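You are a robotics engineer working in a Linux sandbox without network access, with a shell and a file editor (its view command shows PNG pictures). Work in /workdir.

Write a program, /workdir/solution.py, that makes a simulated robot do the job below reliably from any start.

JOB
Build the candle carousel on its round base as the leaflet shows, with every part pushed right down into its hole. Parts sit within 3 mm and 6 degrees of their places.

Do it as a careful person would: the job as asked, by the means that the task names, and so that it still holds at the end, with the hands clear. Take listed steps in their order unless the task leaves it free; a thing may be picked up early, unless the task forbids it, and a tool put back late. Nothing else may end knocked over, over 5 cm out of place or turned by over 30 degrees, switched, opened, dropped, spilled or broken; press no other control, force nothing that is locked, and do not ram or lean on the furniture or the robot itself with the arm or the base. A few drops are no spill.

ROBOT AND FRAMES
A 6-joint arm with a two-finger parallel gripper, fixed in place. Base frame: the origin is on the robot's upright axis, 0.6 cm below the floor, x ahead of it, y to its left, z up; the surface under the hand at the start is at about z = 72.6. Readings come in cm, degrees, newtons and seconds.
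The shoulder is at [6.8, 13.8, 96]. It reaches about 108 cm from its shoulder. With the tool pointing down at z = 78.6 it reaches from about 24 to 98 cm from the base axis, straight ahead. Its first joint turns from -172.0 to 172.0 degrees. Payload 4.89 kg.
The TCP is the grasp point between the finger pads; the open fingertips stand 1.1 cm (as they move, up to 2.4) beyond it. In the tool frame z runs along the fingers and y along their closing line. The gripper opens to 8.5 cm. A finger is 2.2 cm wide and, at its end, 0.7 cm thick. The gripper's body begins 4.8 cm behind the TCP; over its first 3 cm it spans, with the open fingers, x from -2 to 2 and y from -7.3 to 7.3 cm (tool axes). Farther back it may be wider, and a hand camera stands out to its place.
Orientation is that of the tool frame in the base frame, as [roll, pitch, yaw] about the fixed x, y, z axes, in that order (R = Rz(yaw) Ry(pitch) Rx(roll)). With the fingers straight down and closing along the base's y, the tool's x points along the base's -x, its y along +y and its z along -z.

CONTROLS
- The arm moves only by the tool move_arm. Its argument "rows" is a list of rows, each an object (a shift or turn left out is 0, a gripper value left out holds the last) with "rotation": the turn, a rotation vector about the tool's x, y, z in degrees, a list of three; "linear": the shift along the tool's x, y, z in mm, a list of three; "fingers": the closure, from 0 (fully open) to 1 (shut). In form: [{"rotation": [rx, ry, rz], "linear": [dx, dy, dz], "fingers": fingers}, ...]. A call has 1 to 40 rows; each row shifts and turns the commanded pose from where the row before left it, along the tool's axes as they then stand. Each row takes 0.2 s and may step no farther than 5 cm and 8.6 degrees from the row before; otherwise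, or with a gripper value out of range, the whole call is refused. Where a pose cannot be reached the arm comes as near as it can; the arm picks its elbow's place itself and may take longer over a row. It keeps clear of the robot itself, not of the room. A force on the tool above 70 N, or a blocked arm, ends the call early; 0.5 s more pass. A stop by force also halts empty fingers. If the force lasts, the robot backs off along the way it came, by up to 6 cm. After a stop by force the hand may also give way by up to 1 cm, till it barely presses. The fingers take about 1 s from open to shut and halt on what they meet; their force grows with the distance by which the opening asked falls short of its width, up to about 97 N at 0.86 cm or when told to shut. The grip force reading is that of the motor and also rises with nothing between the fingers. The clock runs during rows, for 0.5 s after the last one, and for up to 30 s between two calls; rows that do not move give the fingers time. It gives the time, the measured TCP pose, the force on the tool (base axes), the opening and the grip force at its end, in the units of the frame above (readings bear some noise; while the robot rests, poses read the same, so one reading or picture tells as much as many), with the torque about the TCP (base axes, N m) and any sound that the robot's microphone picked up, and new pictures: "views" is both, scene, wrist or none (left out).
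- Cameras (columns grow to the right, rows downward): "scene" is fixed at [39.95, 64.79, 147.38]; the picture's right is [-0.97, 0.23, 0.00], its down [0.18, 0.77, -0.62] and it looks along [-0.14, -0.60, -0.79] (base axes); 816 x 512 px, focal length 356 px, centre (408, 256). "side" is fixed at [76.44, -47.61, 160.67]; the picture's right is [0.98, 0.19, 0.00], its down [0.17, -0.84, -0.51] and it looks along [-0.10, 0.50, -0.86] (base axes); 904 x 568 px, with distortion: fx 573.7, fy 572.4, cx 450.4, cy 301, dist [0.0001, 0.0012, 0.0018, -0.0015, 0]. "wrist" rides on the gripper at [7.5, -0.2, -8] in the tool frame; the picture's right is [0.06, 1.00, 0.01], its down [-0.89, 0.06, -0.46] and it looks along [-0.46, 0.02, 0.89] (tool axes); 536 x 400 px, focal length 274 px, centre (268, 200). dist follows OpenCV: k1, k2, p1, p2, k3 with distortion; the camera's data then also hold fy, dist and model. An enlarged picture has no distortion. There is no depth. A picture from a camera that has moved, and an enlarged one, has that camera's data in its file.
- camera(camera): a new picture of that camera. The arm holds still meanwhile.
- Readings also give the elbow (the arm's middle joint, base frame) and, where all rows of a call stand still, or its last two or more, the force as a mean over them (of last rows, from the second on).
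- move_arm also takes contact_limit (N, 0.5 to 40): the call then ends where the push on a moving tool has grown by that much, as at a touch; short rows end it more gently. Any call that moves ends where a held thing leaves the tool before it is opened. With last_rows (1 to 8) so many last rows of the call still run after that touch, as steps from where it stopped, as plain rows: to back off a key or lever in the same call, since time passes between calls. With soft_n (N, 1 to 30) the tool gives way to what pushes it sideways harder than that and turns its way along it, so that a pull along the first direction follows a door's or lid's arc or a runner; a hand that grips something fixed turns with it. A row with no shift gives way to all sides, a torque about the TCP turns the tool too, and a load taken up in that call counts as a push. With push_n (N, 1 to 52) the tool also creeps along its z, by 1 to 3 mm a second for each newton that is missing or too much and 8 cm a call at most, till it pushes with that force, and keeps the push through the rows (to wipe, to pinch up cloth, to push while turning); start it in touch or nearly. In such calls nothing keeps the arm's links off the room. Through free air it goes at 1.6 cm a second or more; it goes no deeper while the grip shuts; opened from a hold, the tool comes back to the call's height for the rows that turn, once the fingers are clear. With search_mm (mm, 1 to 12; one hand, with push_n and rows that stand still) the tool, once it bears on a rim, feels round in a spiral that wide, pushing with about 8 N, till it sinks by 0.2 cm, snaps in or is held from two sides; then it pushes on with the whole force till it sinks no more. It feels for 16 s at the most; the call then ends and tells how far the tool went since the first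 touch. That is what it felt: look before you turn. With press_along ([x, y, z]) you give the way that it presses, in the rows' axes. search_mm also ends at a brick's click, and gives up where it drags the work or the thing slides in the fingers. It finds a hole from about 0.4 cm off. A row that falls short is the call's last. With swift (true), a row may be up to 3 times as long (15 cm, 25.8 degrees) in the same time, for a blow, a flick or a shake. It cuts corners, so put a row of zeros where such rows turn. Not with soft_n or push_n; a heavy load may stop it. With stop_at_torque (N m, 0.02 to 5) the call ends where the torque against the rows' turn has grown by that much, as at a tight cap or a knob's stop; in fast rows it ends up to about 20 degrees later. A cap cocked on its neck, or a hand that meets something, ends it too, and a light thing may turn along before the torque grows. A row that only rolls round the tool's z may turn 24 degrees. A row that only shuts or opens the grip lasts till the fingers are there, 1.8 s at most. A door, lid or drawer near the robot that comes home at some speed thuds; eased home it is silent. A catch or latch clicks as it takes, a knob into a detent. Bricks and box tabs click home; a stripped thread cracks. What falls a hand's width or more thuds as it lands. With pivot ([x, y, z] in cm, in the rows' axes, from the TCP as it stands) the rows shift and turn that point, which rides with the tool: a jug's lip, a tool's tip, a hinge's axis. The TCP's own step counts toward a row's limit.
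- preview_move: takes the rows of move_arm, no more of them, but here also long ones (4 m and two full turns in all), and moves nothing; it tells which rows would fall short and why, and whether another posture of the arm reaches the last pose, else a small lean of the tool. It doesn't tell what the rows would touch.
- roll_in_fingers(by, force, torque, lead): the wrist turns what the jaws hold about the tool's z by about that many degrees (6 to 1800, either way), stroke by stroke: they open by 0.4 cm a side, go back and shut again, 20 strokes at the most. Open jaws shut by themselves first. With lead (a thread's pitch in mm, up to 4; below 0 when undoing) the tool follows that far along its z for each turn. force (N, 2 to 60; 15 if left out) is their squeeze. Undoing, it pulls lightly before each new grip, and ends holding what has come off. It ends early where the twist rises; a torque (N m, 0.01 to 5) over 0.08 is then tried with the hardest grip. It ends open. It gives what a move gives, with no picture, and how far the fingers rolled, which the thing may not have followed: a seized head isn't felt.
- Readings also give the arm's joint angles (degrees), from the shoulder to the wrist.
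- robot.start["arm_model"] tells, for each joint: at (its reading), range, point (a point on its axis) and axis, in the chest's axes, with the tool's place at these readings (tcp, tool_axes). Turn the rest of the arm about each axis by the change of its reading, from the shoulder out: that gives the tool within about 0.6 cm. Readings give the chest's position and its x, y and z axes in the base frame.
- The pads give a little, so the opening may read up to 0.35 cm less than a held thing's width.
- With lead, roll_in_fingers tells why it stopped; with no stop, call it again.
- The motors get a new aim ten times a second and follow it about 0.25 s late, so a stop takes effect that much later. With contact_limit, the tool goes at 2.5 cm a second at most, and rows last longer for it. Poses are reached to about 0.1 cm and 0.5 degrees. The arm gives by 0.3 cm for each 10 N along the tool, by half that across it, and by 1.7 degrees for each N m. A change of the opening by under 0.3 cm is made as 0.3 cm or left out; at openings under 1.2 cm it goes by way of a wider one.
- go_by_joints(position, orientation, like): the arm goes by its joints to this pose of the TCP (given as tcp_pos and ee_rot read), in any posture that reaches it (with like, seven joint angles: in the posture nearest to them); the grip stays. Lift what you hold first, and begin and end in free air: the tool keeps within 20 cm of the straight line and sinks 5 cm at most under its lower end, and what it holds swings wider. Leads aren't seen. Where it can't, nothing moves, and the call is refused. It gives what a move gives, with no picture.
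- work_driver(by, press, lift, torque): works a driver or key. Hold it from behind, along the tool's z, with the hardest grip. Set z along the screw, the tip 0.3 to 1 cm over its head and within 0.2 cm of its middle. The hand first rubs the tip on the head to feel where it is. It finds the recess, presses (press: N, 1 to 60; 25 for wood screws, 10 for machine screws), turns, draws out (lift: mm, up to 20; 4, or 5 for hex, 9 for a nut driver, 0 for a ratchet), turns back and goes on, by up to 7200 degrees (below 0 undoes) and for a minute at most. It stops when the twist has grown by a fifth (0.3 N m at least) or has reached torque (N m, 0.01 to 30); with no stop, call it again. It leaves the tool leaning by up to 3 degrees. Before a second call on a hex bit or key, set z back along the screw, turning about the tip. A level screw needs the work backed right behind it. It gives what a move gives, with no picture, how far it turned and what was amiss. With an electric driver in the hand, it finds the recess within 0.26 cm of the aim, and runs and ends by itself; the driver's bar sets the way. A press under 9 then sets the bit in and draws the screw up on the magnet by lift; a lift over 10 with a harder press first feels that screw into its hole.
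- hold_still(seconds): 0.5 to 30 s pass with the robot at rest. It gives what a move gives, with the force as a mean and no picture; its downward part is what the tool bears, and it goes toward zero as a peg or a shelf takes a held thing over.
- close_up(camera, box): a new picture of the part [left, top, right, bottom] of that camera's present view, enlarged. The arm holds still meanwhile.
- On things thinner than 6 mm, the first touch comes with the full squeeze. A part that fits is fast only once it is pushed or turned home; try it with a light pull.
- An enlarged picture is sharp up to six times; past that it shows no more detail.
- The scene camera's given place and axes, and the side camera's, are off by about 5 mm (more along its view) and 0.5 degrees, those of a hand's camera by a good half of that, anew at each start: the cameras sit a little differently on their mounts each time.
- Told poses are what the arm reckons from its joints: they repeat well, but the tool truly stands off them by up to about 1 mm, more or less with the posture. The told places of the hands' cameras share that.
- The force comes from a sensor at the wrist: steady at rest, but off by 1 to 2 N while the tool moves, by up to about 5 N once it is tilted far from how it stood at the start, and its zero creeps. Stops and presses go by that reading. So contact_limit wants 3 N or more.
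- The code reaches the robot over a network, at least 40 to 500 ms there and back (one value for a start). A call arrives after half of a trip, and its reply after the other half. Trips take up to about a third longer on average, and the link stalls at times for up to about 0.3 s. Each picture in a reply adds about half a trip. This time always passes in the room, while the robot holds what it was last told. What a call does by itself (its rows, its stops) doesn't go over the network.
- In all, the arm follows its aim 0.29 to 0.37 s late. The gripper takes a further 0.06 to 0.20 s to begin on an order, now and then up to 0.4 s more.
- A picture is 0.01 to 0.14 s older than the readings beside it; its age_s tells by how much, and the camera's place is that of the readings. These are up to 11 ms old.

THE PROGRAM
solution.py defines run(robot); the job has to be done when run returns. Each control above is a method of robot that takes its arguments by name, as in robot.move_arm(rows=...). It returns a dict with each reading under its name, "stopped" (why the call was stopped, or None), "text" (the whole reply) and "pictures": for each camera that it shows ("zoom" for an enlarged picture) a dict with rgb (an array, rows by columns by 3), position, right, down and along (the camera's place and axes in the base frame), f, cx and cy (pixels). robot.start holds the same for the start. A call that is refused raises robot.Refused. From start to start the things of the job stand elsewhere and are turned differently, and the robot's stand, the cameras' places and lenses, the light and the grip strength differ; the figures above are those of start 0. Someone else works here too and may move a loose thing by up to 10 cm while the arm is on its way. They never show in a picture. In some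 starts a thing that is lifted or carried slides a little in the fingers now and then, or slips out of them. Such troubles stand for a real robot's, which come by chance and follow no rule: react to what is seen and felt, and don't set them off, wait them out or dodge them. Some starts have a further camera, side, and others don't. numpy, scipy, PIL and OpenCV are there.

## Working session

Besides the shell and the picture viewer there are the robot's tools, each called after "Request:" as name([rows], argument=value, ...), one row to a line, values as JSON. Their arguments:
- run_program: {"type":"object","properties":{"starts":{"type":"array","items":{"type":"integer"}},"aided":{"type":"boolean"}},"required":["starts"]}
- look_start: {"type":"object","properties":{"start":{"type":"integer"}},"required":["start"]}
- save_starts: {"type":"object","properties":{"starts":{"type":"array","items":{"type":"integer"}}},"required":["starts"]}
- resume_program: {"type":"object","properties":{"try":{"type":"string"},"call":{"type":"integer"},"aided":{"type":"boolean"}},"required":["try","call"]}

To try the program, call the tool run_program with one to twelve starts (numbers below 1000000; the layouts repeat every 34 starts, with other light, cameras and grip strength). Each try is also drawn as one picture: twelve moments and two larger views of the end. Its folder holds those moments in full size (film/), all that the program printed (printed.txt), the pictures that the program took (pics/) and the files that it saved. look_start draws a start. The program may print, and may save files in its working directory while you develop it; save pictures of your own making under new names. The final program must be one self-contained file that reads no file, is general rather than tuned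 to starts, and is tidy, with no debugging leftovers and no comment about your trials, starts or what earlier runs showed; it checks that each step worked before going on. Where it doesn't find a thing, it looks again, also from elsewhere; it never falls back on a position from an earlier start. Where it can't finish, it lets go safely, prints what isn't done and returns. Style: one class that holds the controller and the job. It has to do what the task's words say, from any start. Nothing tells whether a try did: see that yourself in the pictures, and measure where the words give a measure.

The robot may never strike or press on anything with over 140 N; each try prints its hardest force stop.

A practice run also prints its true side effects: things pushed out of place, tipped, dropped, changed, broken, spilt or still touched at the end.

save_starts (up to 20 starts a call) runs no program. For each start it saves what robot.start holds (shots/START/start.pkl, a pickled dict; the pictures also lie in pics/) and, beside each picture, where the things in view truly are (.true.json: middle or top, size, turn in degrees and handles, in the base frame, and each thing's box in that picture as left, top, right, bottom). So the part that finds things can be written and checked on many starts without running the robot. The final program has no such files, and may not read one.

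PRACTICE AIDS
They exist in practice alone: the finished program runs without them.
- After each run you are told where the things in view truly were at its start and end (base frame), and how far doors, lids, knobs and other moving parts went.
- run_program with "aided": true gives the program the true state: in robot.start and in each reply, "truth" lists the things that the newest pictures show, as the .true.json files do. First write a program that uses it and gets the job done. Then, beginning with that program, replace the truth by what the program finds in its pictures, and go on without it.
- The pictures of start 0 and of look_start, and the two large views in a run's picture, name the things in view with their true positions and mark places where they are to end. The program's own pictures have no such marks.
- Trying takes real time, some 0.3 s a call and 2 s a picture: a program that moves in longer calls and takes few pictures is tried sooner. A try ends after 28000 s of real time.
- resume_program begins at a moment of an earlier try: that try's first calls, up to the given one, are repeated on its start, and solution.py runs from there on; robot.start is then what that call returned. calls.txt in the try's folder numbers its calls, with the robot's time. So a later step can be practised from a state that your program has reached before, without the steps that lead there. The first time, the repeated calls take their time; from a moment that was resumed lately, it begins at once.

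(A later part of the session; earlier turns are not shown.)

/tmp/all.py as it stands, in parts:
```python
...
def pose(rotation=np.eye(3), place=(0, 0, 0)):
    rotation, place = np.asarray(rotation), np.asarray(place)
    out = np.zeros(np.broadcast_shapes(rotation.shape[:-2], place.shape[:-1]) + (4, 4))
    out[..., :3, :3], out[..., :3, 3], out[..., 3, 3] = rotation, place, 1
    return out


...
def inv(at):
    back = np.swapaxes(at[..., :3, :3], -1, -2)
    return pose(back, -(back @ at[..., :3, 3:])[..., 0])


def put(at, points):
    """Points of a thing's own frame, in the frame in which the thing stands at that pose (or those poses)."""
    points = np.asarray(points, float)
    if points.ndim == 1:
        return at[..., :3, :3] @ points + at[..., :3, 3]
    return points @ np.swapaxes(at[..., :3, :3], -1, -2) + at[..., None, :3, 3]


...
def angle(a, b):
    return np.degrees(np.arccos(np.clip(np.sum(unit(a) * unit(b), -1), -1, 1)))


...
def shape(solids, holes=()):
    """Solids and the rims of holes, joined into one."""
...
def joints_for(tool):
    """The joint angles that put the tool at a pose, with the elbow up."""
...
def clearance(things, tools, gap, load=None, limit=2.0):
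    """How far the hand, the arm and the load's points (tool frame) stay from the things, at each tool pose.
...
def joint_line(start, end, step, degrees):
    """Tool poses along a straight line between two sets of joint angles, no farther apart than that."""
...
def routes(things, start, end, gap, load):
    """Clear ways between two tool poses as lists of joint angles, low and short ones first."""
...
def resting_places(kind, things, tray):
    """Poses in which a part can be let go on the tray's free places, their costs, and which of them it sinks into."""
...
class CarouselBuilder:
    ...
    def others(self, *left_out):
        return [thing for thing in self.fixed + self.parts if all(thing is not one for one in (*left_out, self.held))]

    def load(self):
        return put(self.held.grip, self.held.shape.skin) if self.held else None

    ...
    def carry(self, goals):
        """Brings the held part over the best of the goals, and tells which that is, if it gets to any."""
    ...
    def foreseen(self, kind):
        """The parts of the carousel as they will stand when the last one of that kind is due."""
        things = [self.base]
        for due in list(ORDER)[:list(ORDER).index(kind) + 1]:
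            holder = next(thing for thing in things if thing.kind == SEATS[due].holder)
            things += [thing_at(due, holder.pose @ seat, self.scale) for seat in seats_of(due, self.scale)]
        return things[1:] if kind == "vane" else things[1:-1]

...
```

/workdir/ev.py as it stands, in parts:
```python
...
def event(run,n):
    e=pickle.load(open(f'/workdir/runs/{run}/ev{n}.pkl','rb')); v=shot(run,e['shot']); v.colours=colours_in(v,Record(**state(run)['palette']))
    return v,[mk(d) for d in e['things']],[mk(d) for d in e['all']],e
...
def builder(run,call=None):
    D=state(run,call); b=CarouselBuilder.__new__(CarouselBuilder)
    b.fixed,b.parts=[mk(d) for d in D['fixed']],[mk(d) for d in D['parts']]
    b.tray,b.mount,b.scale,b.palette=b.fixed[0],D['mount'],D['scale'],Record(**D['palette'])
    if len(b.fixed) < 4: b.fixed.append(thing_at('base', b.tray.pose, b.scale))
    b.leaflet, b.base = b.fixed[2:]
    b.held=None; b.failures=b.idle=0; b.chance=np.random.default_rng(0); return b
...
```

View /workdir/v/a.png

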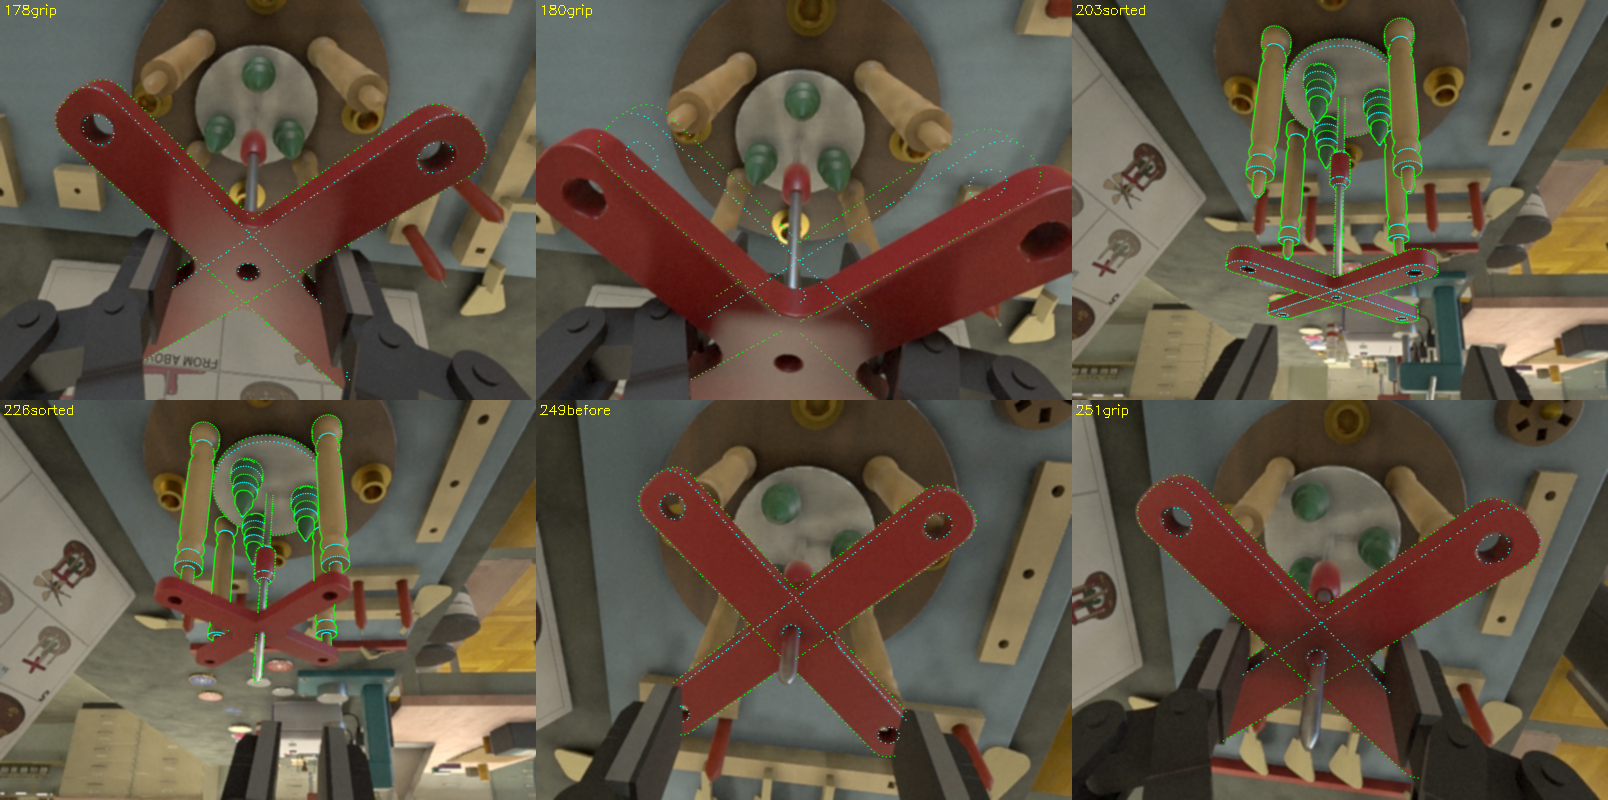

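```bash
cd /workdir && head -14 runs/038_start784/log.txt | cut -c1-260; python3 lg.py 038_start4175 | cut -c1-330 | head -60
```

```text
== turntable 0 call 1 parts 0 real 1 cpu 0
== turntable 0 call 77 parts 20 real 278 cpu 60
1 c81 before support=0.78 move=[-0.00 -0.00 0.00] tilt=15.69 cost=22.16 skew=45.00 grip=[-1.95 -0.42 1.87] axis=[-0.00 0.71 0.71]
2 c84 shut error=[-0.01 -0.05 -0.18] gap=-0.58 force=[0.69 0.20 2.28] squeeze=60.50
3 c86 grip slid=False support=[0.19 0.45] move=[-0.07 0.01 0.00] turn=[2.49 11.66 -2.03]
4 c88 grip slid=False support=[0.46 0.46] move=[-0.03 -0.01 -0.00] turn=[0.08 0.01 -0.11]
5 c88 TROUBLE what=there is no way to lay the vane down
== turntable 0 call 88 parts 20 real 325 cpu 71
6 c89 TROUBLE what=there is no way to lay the vane down
== turntable 0 call 89 parts 20 real 327 cpu 71
7 c90 TROUBLE what=there is no way to lay the vane down
== turntable 0 call 90 parts 20 real 329 cpu 71
8 c91 TROUBLE what=there is no way to lay the vane down
== turntable 0 call 91 parts 20 real 331 cpu 71
# 038_start4175
turn0 c1
turn0 c77 #1 t5 $5.1 skew65.00 3 c85 NOTE stopped=stopped in row 4: the held thing left the tool; the commanded pose is now the measured one 4 c86 TROUBLE what=the vane slipped out of the fingers
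turn0 c86 5 c135 PREVIEW text=would fall short: row 9 (row 9: the arm would meet the robot's body; short by 2.0 cm and 6 6 c136 PREVIEW text=would fall short: row 10 (row 10: the arm would meet the robot's body; short by 2.5 cm and 7 c137 PREVIEW text=would fall short: row 10, 11 (row 10: the arm would meet the robot's body; sho
turn0 c182 #32 t7 $5.8 skew65.00 SLID#34[0.26, 0.16, 0.45] 36 c210 laid parts=20 moved=3.19
turn0 c210
turn0 c210 #37 t30 $1.0 38 c215 TROUBLE what=the turntable isn't where it was
turn0 c215 low:turntable0.09 low:tree0.15 low:tree0.08 low:pillar0.08 low:pillar0.17 low:pillar0.09 low:pillar0.14 low:cross0.29 low:candle0.10 low:candle0.16 low:candle0.06 low:candle0.14 low:hub0.14 low:vane0.06 low:vane0.07 low:vane0.21 low:vane0.18 #60 SORT n1  parts=18
turn0 c281 #61 t30 $1.4 d-1.33 p-0.01/9 s0.88 #74 SORT n1 
tree0 c315 #75 t50 $3.0 76 c321 TROUBLE what=the fingers didn't get the tree
tree0 c321 low:vane0.10 #98 SORT n1  parts=19
tree0 c387 #99 t50 $3.8 100 c393 TROUBLE what=the fingers didn't get the tree
tree0 c393 #121 SORT n1  parts=19
tree0 c483 #122 t50 $4.2 123 c489 TROUBLE what=the fingers didn't get the tree
tree0 c489 #144 SORT n1  parts=19
tree0 c579 #145 t50 $4.8 d-0.67 p-0.00/6 s0.70
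tree1 c602 #157 t51 $10.4 158 c609 TROUBLE what=the fingers didn't get the tree
tree1 c609 #179 SORT n2  parts=19
tree1 c699 #180 t15 $11.4 181 c706 TROUBLE what=the fingers didn't get the tree
tree1 c706 #202 SORT n2  parts=19
tree1 c796 #203 t11 $12.2 204 c803 TROUBLE what=the fingers didn't get the tree
tree1 c803 #225 SORT n2  parts=19
tree1 c893 #226 t22 $11.0 227 c900 TROUBLE what=the fingers didn't get the tree
tree1 c900 #248 SORT n2  parts=19
tree1 c990 #249 t31 $13.0 250 c997 TROUBLE what=the fingers didn't get the tree
tree1 c997 #271 SORT n2  parts=19
tree1 c1087 #272 t13 $12.6 273 c1094 TROUBLE what=the fingers didn't get the tree
tree1 c1094 #294 SORT n2  parts=19
tree1 c1184 #295 t14 $11.3 298 c1210 laid parts=19 moved=0.83
tree1 c1210 #299 t51 $11.4 d-0.79 p-0.13/5 s0.67
tree2 c1232 #310 t20 $1.8 d-0.67 p-0.02/6 p-0.06/8 s0.67 #328 SORT n4 
pill0 c1269 #329 t20 $0.3 d-1.27 p0.03/13 s0.62
pill1 c1291 #340 t20 $0.3 d-0.21 d-1.25 p0.04/12 s0.63
pill2 c1316 #352 t20 $0.3 d-1.24 p0.05/13 s0.65
pill3 c1340 #363 t20 $0.3 d-1.29 p0.02/14 s0.60 #383 SORT n8 
cros0 c1376 #384 t0 $1.2 d-0.30 p5.02/12 p1.98/12 p0.29/19 399 c1408 NOTE top=1.03 down=0.29 p0.06/20 p0.05/24 s0.66 #415 SORT n9 
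cand0 c1431 #416 t20 $0.3 d-1.53 p0.03/13 s0.80
cand1 c1455 #427 t20 $0.3 d-1.50 p0.05/12 s0.80
cand2 c1478 #438 t20 $0.3 SLID#440[1.04, 0.0, 0.98] d-1.63 p-0.09/14 s0.79
cand3 c1505 #450 t20 $0.4 d-1.49 p0.07/14 s0.82 #475 SORT n13 
hub0 c1539 #476 t1 $1.3 d-1.81 p-0.03/13 s0.74 #502 SORT n14 
vane0 c1574 #503 t32 $2.4 d-1.31 p-0.04/5 s0.70
vane1 c1596 #514 t65 $13.5 515 c1600 TROUBLE what=the vane isn't where it was
vane1 c1600 low:vane0.09 #537 SORT n15  parts=19
vane1 c1666 #538 t3 $2.7 d-1.33 p-0.07/5 s0.68
vane2 c1690 #549 t34 $3.6 552 c1700 PREVIEW text=would fall short: row 9 (row 9: the arm would meet the robot's body; short by 1.5 cm an 553 c1701 PREVIEW text=would fall short: row 9, 10 (row 9: the arm would meet the robot's body; short by 0.5 c 554 c1702 PREVIEW text=would fall short: row 11, 12 (row 11: the arm would meet th
vane3 c1716 #564 t23 $4.2 d-1.15 p0.09/6 p0.05/6 s0.67
vane4 c1739 #576 t11 $8.8 skew25.00 SLID#578[-0.21, 0.05, -0.05] d-0.33 d-0.28 d-0.29 d-1.42 p-0.15/6 s0.86
vane5 c1774 590 c1774 TROUBLE what=a vane is missing
vane5 c1774 591 c1823 PREVIEW text=would fall short: row 9 (row 9: the arm would meet the robot's body; short by 2.0 cm an 592 c1824 PREVIEW text=would fall short: row 10 (row 10: the arm would meet the robot's body; short by 2.6 cm  593 c1825 PREVIEW text=would fall short: row 10, 11 (row 10: the arm would meet the robot's body
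vane5 c1870 618 c1870 TROUBLE what=a vane is missing
vane5 c1870 #639 SORT n19  parts=19
vane5 c1960 640 c1960 TROUBLE what=a vane is missing
vane5 c1960 #661 SORT n19  parts=19
vane5 c2050 662 c2050 TROUBLE what=a vane is missing
vane5 c2050 #683 SORT n19  parts=19
vane5 c2140 684 c2140 TROUBLE what=a vane is missing
vane5 c2140 #705 SORT n19  parts=19
vane5 c2230 706 c2230 TROUBLE what=a vane is missing
vane5 c2230 #727 SORT n19  parts=19
```

```bash
cd /workdir && cat tr.py; python3 tr.py 038_start4175 turntable,cross,hub,tree 170 230 | cut -c1-330; sed -n '/^32 c/,/^40 c/p' runs/038_start4175/log.txt | cut -c1-220; sed -n '208,216p' runs/038_start4175/calls.txt | cut -c1-200
```

```text
from ev import *
run,name,c0,c1=sys.argv[1],sys.argv[2],int(sys.argv[3]),int(sys.argv[4])
last=None
for i in range(len(glob.glob(f'runs/{run}/shot*.pkl'))):
    a=pickle.load(open(f'runs/{run}/shot{i}.pkl','rb'))
    if c0<=a['call']<=c1:
        s=' | '.join(f"{t['centre']} y{t['yaw']:.0f} t{t['tilt']} {t['foot_top_z']}" for t in a['truth'] or [] if any(n in t['name'] for n in name.split(',')))
        if s!=last: print(f's{i} c{a["call"]}',s)
        last=s
s51 c170 [80.2, 13.1, 83.8] y-14 t0 [73.8, 93.8] | [51.9, 33.8, 76.5] y-58 t0 [73.5, 79.6] | [53.7, 5.9, 76.5] y32 t0 [73.5, 79.6] | [44.8, 5.9, 75.6] y67 t0 [72.6, 78.7] | [66.9, -8.1, 74.0] y38 t0 [73.5, 74.5] | [34.2, 23.0, 75.6] y-75 t0 [73.5, 77.7]
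s59 c201 [82.4, 9.9, 83.8] y67 t0 [73.8, 93.8] | [52.1, 33.4, 75.3] y-85 t70 [72.7, 77.9] | [55.4, 6.9, 74.6] y-3 t101 [72.3, 76.9] | [44.8, 5.9, 75.6] y67 t0 [72.6, 78.7] | [68.5, -10.9, 74.0] y37 t0 [73.5, 74.5] | [36.6, 21.1, 75.6] y-76 t0 [73.5, 77.7]
32 c186 before support=0.76 move=[0.04 -0.01 0.00] tilt=6.55 cost=5.76 skew=65.00 grip=[1.95 -0.54 2.30] axis=[-0.00 0.91 -0.42]
33 c189 shut error=[0.03 0.17 -0.21] gap=-0.14 force=[1.51 1.72 2.44] squeeze=70.10
34 c191 grip slid=True support=[0.22 0.45] move=[0.26 0.16 0.45] turn=[-0.30 -28.74 2.31]
35 c193 grip slid=False support=[0.36 0.36] move=[0.03 0.03 -0.00] turn=[0.01 0.05 0.07]
36 c210 laid parts=20 moved=3.19
== turntable 0 call 210 parts 20 real 533 cpu 114
== turntable 0 call 210 parts 20 real 542 cpu 121
37 c215 before support=0.05 move=[-0.06 0.07 0.00] tilt=29.92 cost=1.04 skew=0.00 grip=[-4.94 0.00 9.45] axis=[0.50 -0.00 -0.87]
38 c215 TROUBLE what=the turntable isn't where it was
== turntable 0 call 215 parts 20 real 553 cpu 121
39 c281 review kind=base support=0.70 first=0.08 moved=3.81
40 c281 review kind=turntable support=0.09 samples=2033 moved=0.60
208 392.3 s preview_move
209 395.3 s move_arm
210 395.8 s close_up
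211 408.2 s move_arm
212 408.8 s preview_move
213 417.8 s move_arm
214 420.5 s move_arm
215 421.1 s close_up
216 422.0 s preview_move
```

View /workdir/runs/038_start4175/film.png

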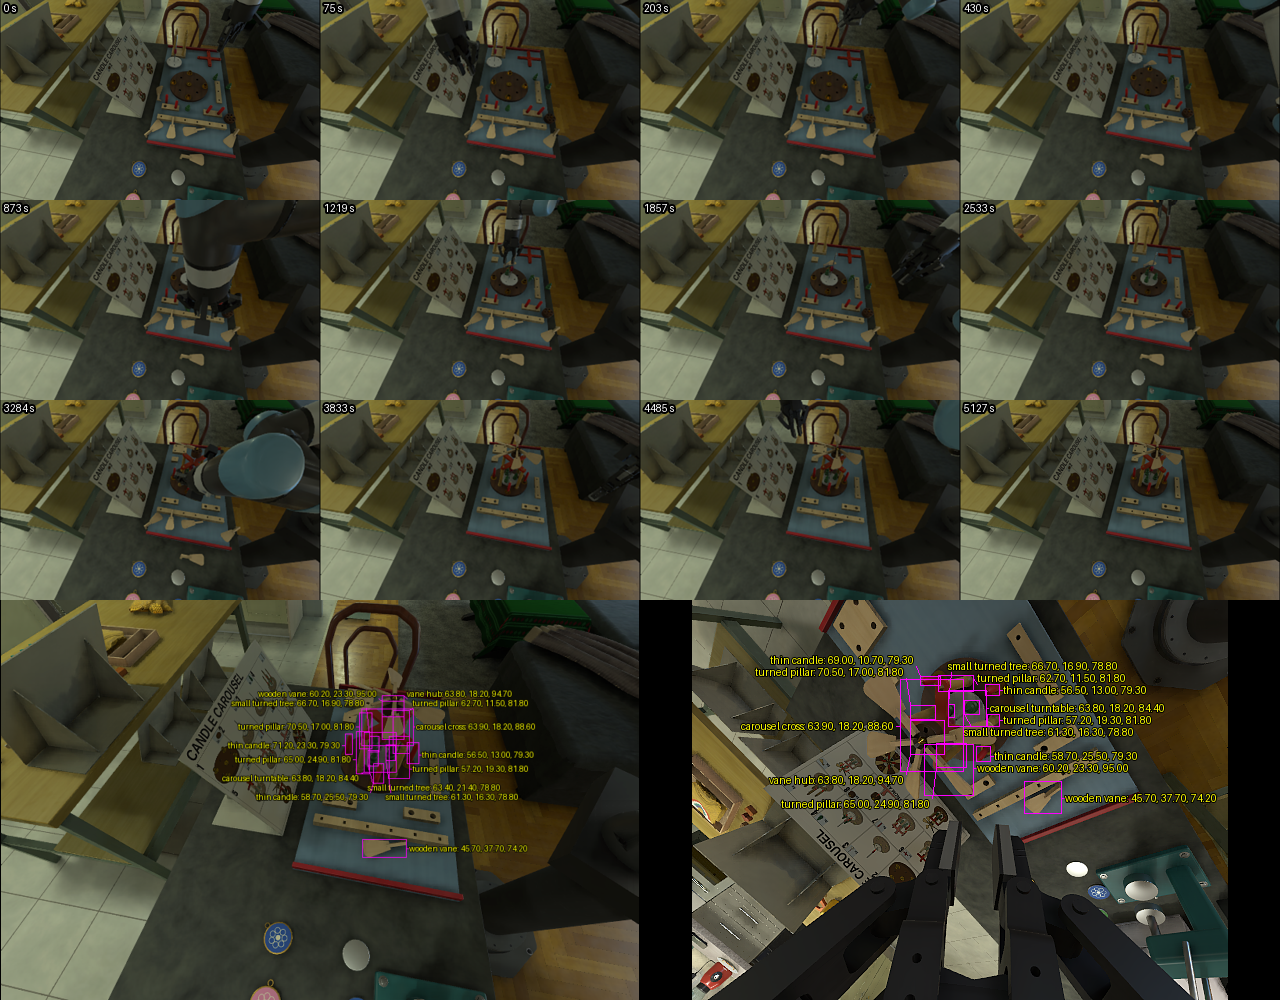

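```bash
cd /workdir && python3 - <<'E'
from ev import *
run='038_start4175'
for i in range(51,61):
    a=pickle.load(open(f'runs/{run}/shot{i}.pkl','rb'))
    print(i,a['call'],a['tool'][:3,3].round(1),[(t['name'][-6:],t['centre']) for t in a['truth'] or []][:7])
b=builder(run,182); print(b.tray.pose.round(2))
for p in b.parts:
    if p.kind in('vane','tree'): print(p.kind,put(inv(b.tray.pose)@p.pose,p.shape.middle).round(1))
E
sed -n '180,202p' runs/038_start4175/calls.txt | tr '\n' ';'; python3 ev.py 038_start4175 s54 s55 32 34 35 s59
```

```text
51 170 [ 96.1   0.7 101.2] [('ntable', [80.2, 13.1, 83.8]), ('d tree', [51.9, 33.8, 76.5]), ('d tree', [53.7, 5.9, 76.5]), ('d tree', [44.8, 5.9, 75.6]), ('pillar', [81.2, 2.9, 81.8]), ('pillar', [86.2, 6.6, 81.8]), ('pillar', [84.5, -1.5, 81.8])]
52 173 [50.3 33.3 96.1] [('ntable', [80.2, 13.1, 83.8]), ('d tree', [51.9, 33.8, 76.5]), ('d tree', [53.7, 5.9, 76.5]), ('d tree', [44.8, 5.9, 75.6]), ('pillar', [81.2, 2.9, 81.8]), ('pillar', [86.2, 6.6, 81.8]), ('pillar', [84.5, -1.5, 81.8])]
53 176 [46.6 18.1 97.5] [('ntable', [80.2, 13.1, 83.8]), ('d tree', [51.9, 33.8, 76.5]), ('d tree', [53.7, 5.9, 76.5]), ('d tree', [44.8, 5.9, 75.6]), ('pillar', [81.2, 2.9, 81.8]), ('pillar', [86.2, 6.6, 81.8]), ('pillar', [84.5, -1.5, 81.8])]
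54 179 [49.4 -0.1 86.9] [('ntable', [80.2, 13.1, 83.8]), ('d tree', [51.9, 33.8, 76.5]), ('d tree', [53.7, 5.9, 76.5]), ('d tree', [44.8, 5.9, 75.6]), ('pillar', [81.2, 2.9, 81.8]), ('pillar', [86.2, 6.6, 81.8]), ('pillar', [84.5, -1.5, 81.8])]
55 182 [67.2  0.4 91.5] [('ntable', [80.2, 13.1, 83.8]), ('d tree', [51.9, 33.8, 76.5]), ('d tree', [53.7, 5.9, 76.5]), ('d tree', [44.8, 5.9, 75.6]), ('pillar', [81.2, 2.9, 81.8]), ('pillar', [86.2, 6.6, 81.8]), ('pillar', [84.5, -1.5, 81.8])]
56 186 [67.7 37.9 82.5] [('ntable', [80.2, 13.1, 83.8]), ('d tree', [51.9, 33.8, 76.5]), ('d tree', [53.7, 5.9, 76.5]), ('d tree', [44.8, 5.9, 75.6]), ('pillar', [81.2, 2.9, 81.8]), ('pillar', [86.2, 6.6, 81.8]), ('pillar', [84.5, -1.5, 81.8])]
57 191 [67.7 38.6 79.5] [('ntable', [80.2, 13.1, 83.8]), ('d tree', [51.9, 33.8, 76.5]), ('d tree', [53.7, 5.9, 76.5]), ('d tree', [44.8, 5.9, 75.6]), ('pillar', [81.2, 2.9, 81.8]), ('pillar', [86.2, 6.6, 81.8]), ('pillar', [84.5, -1.5, 81.8])]
58 193 [67.8 38.6 81.5] [('ntable', [80.2, 13.1, 83.8]), ('d tree', [51.9, 33.8, 76.5]), ('d tree', [53.7, 5.9, 76.5]), ('d tree', [44.8, 5.9, 75.6]), ('pillar', [81.2, 2.9, 81.8]), ('pillar', [86.2, 6.6, 81.8]), ('pillar', [84.5, -1.5, 81.8])]
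59 201 [65.7  7.2 93.3] [('ntable', [82.4, 9.9, 83.8]), ('d tree', [52.1, 33.4, 75.3]), ('d tree', [55.4, 6.9, 74.6]), ('d tree', [44.8, 5.9, 75.6]), ('pillar', [83.0, -0.3, 81.8]), ('pillar', [88.2, 3.3, 81.8]), ('pillar', [86.2, -4.8, 81.8])]
60 204 [60.8 -4.5 88.5] [('ntable', [82.4, 9.9, 83.8]), ('d tree', [52.1, 33.4, 75.3]), ('d tree', [55.4, 6.9, 74.6]), ('d tree', [44.8, 5.9, 75.6]), ('pillar', [83.0, -0.3, 81.8]), ('pillar', [88.2, 3.3, 81.8]), ('pillar', [86.2, -4.8, 81.8])]
[[ 0.8  -0.59  0.   61.47]
 [ 0.59  0.8   0.   20.82]
 [ 0.    0.    1.   73.47]
 [ 0.    0.    0.    1.  ]]
tree [-0.1 16.1  3.1]
tree [-15.2  -7.3   3.1]
tree [-22.4  -2.1   2.2]
vane [-3.7 26.4  0.8]
vane [15.2 29.   0.5]
vane [-21.2  26.6   0.3]
vane [ 6.7 27.4  2.3]
vane [-3.5 38.6 -0.1]
vane [15.7  8.   0.6]
180 309.0 s preview_move;181 312.2 s move_arm;182 312.7 s close_up;183 344.7 s move_arm;184 345.1 s preview_move;185 350.0 s move_arm;186 350.5 s close_up;187 353.6 s move_arm;188 355.7 s move_arm;189 359.0 s move_arm;190 361.7 s move_arm;191 362.1 s close_up;192 365.4 s move_arm;193 365.8 s close_up;194 367.3 s preview_move;195 372.5 s move_arm;196 374.0 s move_arm;197 375.7 s move_arm;198 378.8 s move_arm;199 379.3 s preview_move;200 382.0 s move_arm;201 382.5 s close_up;202 383.3 s preview_move;
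```

View /workdir/v/a.png

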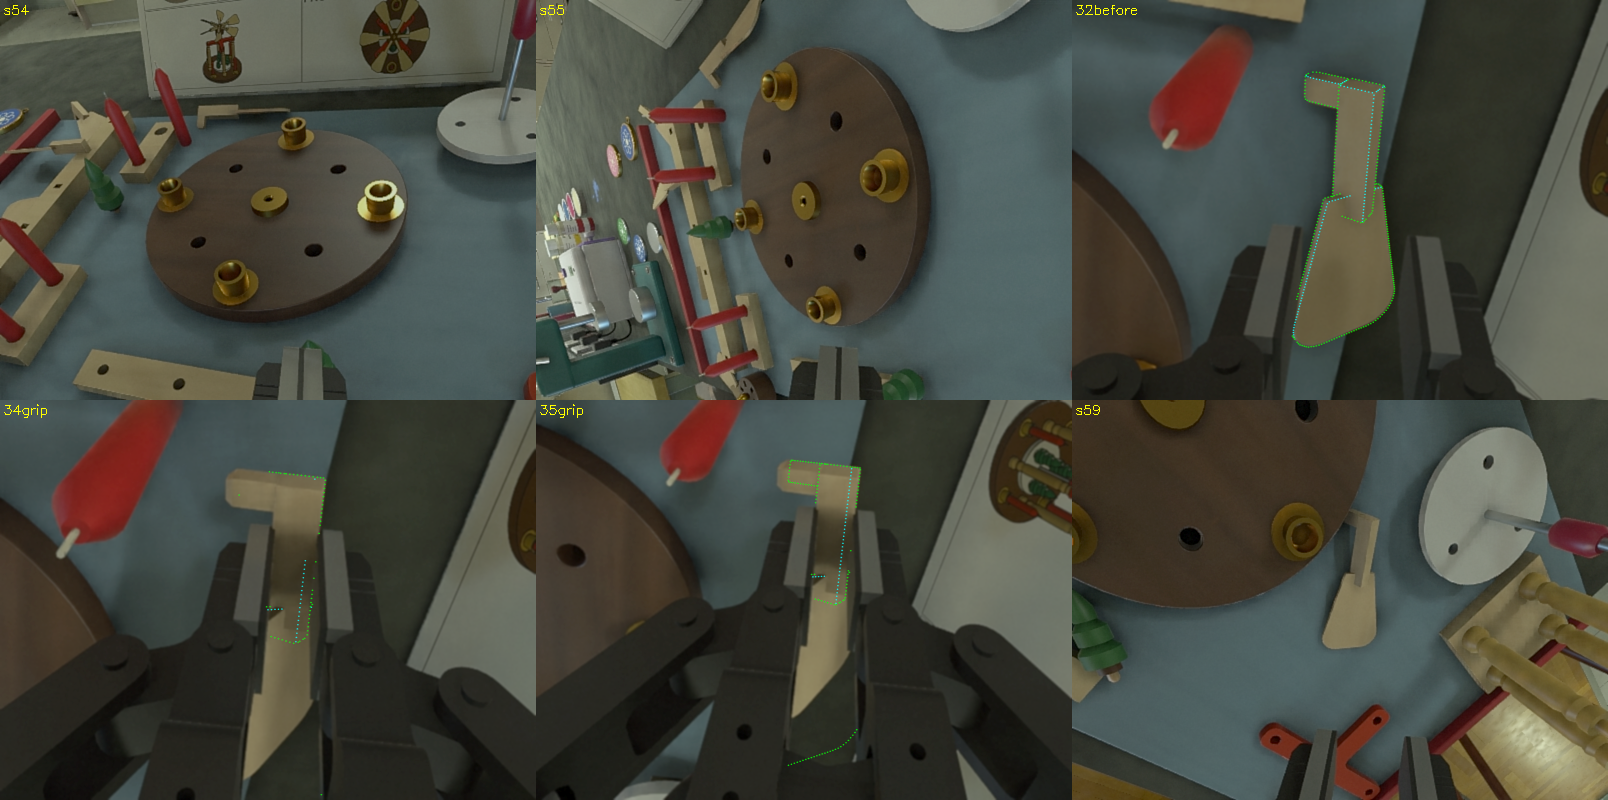

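```bash
cd /workdir && ls runs/038_start4175 | grep -v -e '^shot' -e '^ev' -e '^state'; cat > q65.py <<'E'
from ev import *
run='038_start4175'
b=builder(run,182); b.failures=1
v,th,al,e=event(run,35); b.tool=v.tool; b.gap=v.gap
p=min((p for p in b.parts if p.kind=='vane'),key=lambda p:np.linalg.norm(p.pose[:3,3]-th[0].pose[:3,3]))
pl=resting_places('vane',b.others(p)+b.foreseen('vane'),b.tray)
p.pose=th[0].pose; p.grip=inv(b.tool)@p.pose; p.width=b.gap; b.held=p
def travel(tool):
    st=next(routes(b.others(),b.tool,tool,b.gap,b.load()),None)
    if st is None: return False
    for a,c in zip(st,st[1:]):
        for t in joint_line(a,c,3,7.5): print(put(inv(b.tray.pose),t[:3,3]).round(1),round(float(angle(t[:3,2],-Z))),joints_for(t).round(),clearance(b.others(),t[None],b.gap,b.load(),6).round(1))
    return True
b.travel=travel
print(b.carry(pl))
E
python3 q65.py
```

```text
calls.txt
film
film.png
log.txt
pics
printed.txt
solution.py
[15.6 10.5  9.7] 7 [ 19.  40.  83. 126.  84.  66.] [2.5]
[15.5  7.8  8.8] 10 [ 16.  40.  86. 131.  82.  68.] [4.1]
[15.2  5.   8.1] 13 [ 14.  40.  89. 137.  79.  71.] [3.4]
[14.7  2.2  7.5] 17 [ 11.  40.  92. 143.  77.  73.] [2.8]
[13.9 -0.6  7.1] 21 [  7.  40.  96. 149.  75.  76.] [2.4]
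[12.9 -3.3  6.8] 24 [  4.  40.  99. 156.  72.  79.] [2.2]
[11.6 -5.8  6.7] 28 [  1.  40. 102. 162.  70.  82.] [2.3]
[10.  -8.3  6.7] 32 [ -2.  40. 105. 169.  68.  85.] [2.]
[  8.2 -10.6   7. ] 36 [ -5.  39. 109. 175.  65.  88.] [1.9]
[  6.3 -12.6   7.4] 40 [ -9.  39. 112. 182.  62.  91.] [1.9]
[  4.1 -14.4   8. ] 44 [-12.  39. 116. 189.  60.  94.] [2.2]
[  1.7 -16.    8.8] 48 [-16.  39. 119. 195.  57.  97.] [3.4]
[ -0.7 -17.2   9.7] 52 [-19.  39. 123. 202.  55. 100.] [5.]
[ -0.7 -17.2   7.7] 52 [-19.  42. 122. 205.  55. 100.] [3.4]
[ -0.7 -17.2   5.7] 52 [-19.  45. 122. 207.  55. 100.] [2.1]
31
```

```bash
cd /workdir && python3 lg.py 031_start784 | grep ^vane | cut -c1-200; python3 lg.py '038_start4[13]0?' 038_start65 038_start4139| grep -E '^#|^vane|laid|TROUBLE|^cros|^tree' | cut -c1-170
```

```text
vane0 c487 #225 t3 $2.2 SLID#228[0.08, -0.04, 0.36] d-0.25 d-0.24 d-0.25 d-1.36 p-0.28/6 s0.64
vane1 c528 #240 t3 $2.3 d-1.33 p-0.11/6 p-0.14/7 s0.67
vane2 c551 #252 t3 $2.4 d-1.33 p-0.25/5 s0.60
vane3 c574 #263 t3 $3.0 d-1.32 p-0.07/5 p-0.07/7 s0.59
vane4 c600 #275 t33 $4.8 d-1.23 p-0.12/4 p-0.34/5 s0.69
vane5 c626 #288 t12 $25.9 skew90.00 291 c652 laid parts=20 moved=0.21
vane5 c652 #292 t30 $22.9 295 c679 laid parts=20 moved=10.32
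vane5 c679 #296 t32 $4.6 d-1.35 p-0.20/5 s0.79 #327 SORT n20 
# 038_start4103
turn0 c77 #1 t12 $9.8 skew90.00 4 c103 laid parts=20 moved=2.03
tree0 c140 #19 t20 $1.8 d-0.53 p0.05/6 p0.05/8 s0.72
tree1 c164 #32 t20 $1.8 d-0.61 p0.01/7 s0.70
tree2 c187 #44 t19 $1.8 d-0.68 p-0.03/7 s0.67 #61 SORT n4 
cros0 c325 #116 t0 $1.3 d-0.32 p4.85/7 p2.02/7 SLID#127[0.05, -0.0, 0.24] p0.10/11 131 c357 NOTE top=0.91 down=-0.13 p0.03/20 s0.63 #146 SORT n9 
vane0 c518 #235 t11 $7.0 skew25.00 SLID#237[-0.06, -0.01, -0.18] d-1.36 p-0.20/6 s0.72
vane1 c540 #246 t3 $2.6 d-1.20 p-0.00/7 s0.70
vane2 c562 #257 t3 $2.6 d-1.27 p-0.03/7 s0.69
vane3 c584 #268 t36 $9.2 271 c610 laid parts=20 moved=0.50
vane3 c610 #272 t32 $2.8 d-1.21 p-0.01/7 s0.76
vane4 c634 #283 t11 $9.3 skew25.00 d-1.23 p-0.05/7 p-0.06/8 s0.75
vane5 c657 297 c675 laid parts=20 moved=2.28
vane5 c675 #298 t18 $10.5 skew45.00 301 c702 laid parts=20 moved=0.54
vane5 c702 #302 t32 $3.9 d-1.25 p-0.06/6 p-0.05/8 s0.64 #335 SORT n20 
# 038_start4301
turn0 c77 #1 t6 $3.6 4 c103 laid parts=20 moved=0.46
turn0 c103 #5 t30 $22.6 skew90.00 8 c131 laid parts=20 moved=8.79
tree0 c165 #23 t41 $9.3 d-0.72 p-0.20/5 s0.67
tree1 c188 #34 t20 $1.8 d-0.61 p-0.03/7 p-0.04/8 s0.68
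tree2 c213 #47 t21 $1.9 d-0.53 p0.04/7 p0.04/9 s0.66 #64 SORT n4 
cros0 c353 #120 t0 $1.5 d-0.26 p5.37/18 p2.06/17 p0.16/22 135 c387 NOTE top=0.86 down=0.13 p0.38/22 p0.01/34 p-0.00/38 139 c397 NOTE stopped=stopped in row 3: the held th
vane0 c556 #247 t30 $3.2 d-1.20 p-0.03/6 p-0.03/7 s0.70
vane1 c579 #259 t31 $5.4 d-1.04 p0.01/5 p-0.03/7 s0.74
vane2 c604 #271 t3 $2.6 d0.04 d-1.10 p0.06/7 p0.05/7 s0.67
vane3 c637 #285 t3 $2.7 d-1.12 p0.02/6 p0.01/7 s0.77
vane4 c663 #297 t3 $2.8 d0.07 d-0.84 p0.33/6 p0.28/7 p0.27/7 p-0.04/9 p-0.20/10 p-0.30/10 s0.69
vane5 c695 #314 t33 $7.3 skew25.00 317 c722 laid parts=20 moved=0.36
vane5 c722 #318 t31 $5.0 d-1.17 p0.01/6 s0.83 #350 SORT n20 
# 038_start65
tree0 c111 #15 t20 $1.8 d-0.70 p-0.10/6 p-0.10/8 s0.61
tree1 c135 #28 t19 $1.9 d-0.62 p-0.03/8 p-0.03/9 s0.62
tree2 c161 #40 t8 $10.9 43 c188 laid parts=20 moved=0.95
tree2 c188 #44 t51 $6.2 d-0.21 d-0.67 p-0.04/7 p-0.07/9 s0.68 #62 SORT n4 
cros0 c328 #117 t0 $1.1 d-0.34 p5.55/21 p2.00/21 p0.29/26 132 c361 NOTE top=0.96 down=0.34 p0.42/22 p0.13/34 p0.13/38 p0.12/49 s0.62 #150 SORT n9 
hub0 c504 #224 t0 $0.3 225 c508 TROUBLE what=the hub isn't where it was
vane0 c609 #275 t3 $2.1 d-1.30 p-0.05/7 p-0.04/7 s0.64
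vane1 c632 #287 t4 $2.2 d-1.32 p-0.07/7 p-0.07/8 s0.65
vane2 c656 #299 t3 $2.2 d-1.27 p-0.02/6 p-0.04/7 s0.60
vane3 c679 #311 t32 $3.0 d-1.21 p0.02/7 p0.01/8 s0.65
vane4 c704 #323 t29 $3.5 d-1.31 p-0.06/7 p-0.07/8 s0.67
vane5 c727 #335 t5 $14.4 skew30.00 338 c753 laid parts=20 moved=0.48
vane5 c753 #339 t32 $4.7 d-1.36 p-0.10/6 s0.82 #371 SORT n20 pi0.15
# 038_start4139
tree0 c114 #15 t20 $1.7 d-0.61 p0.02/6 s0.71
tree1 c140 #27 t21 $1.8 d-0.59 p0.03/6 p-0.00/7 s0.68
tree2 c164 #39 t20 $1.8 d-0.67 p-0.03/7 s0.67 #56 SORT n4 
cros0 c301 #111 t0 $1.4 112 c308 TROUBLE what=the fingers didn't get the cross
cros0 c308 low:cross0.07 #134 SORT n8 
cros0 c374 #135 t0 $2.1 d-0.31 p5.79/1 146 c402 NOTE top=0.60 down=5.76 p0.97/24 p0.28/30 p0.23/38 p0.21/38 p0.03/49 p0.03/52 153 c415 NOTE stopped=stopped in row 3: the 
vane0 c569 #258 t3 $2.2 d-1.29 p-0.05/6 s0.65
vane1 c591 #269 t3 $2.6 d-1.31 p-0.10/6 s0.71
vane2 c613 #280 t3 $2.5 d-1.27 p-0.06/6 p-0.08/7 s0.68
vane3 c636 #292 t3 $2.6 d-1.27 p-0.07/6 p-0.07/7 s0.67
vane4 c659 #304 t37 $3.4 d-1.33 p-0.13/8 p-0.13/8 s0.78
vane5 c683 #316 t17 $9.9 skew45.00 319 c710 laid parts=20 moved=0.35
vane5 c710 #320 t36 $5.2 d-1.26 p-0.05/7 p-0.05/7 s0.83 #353 SORT n20 
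```

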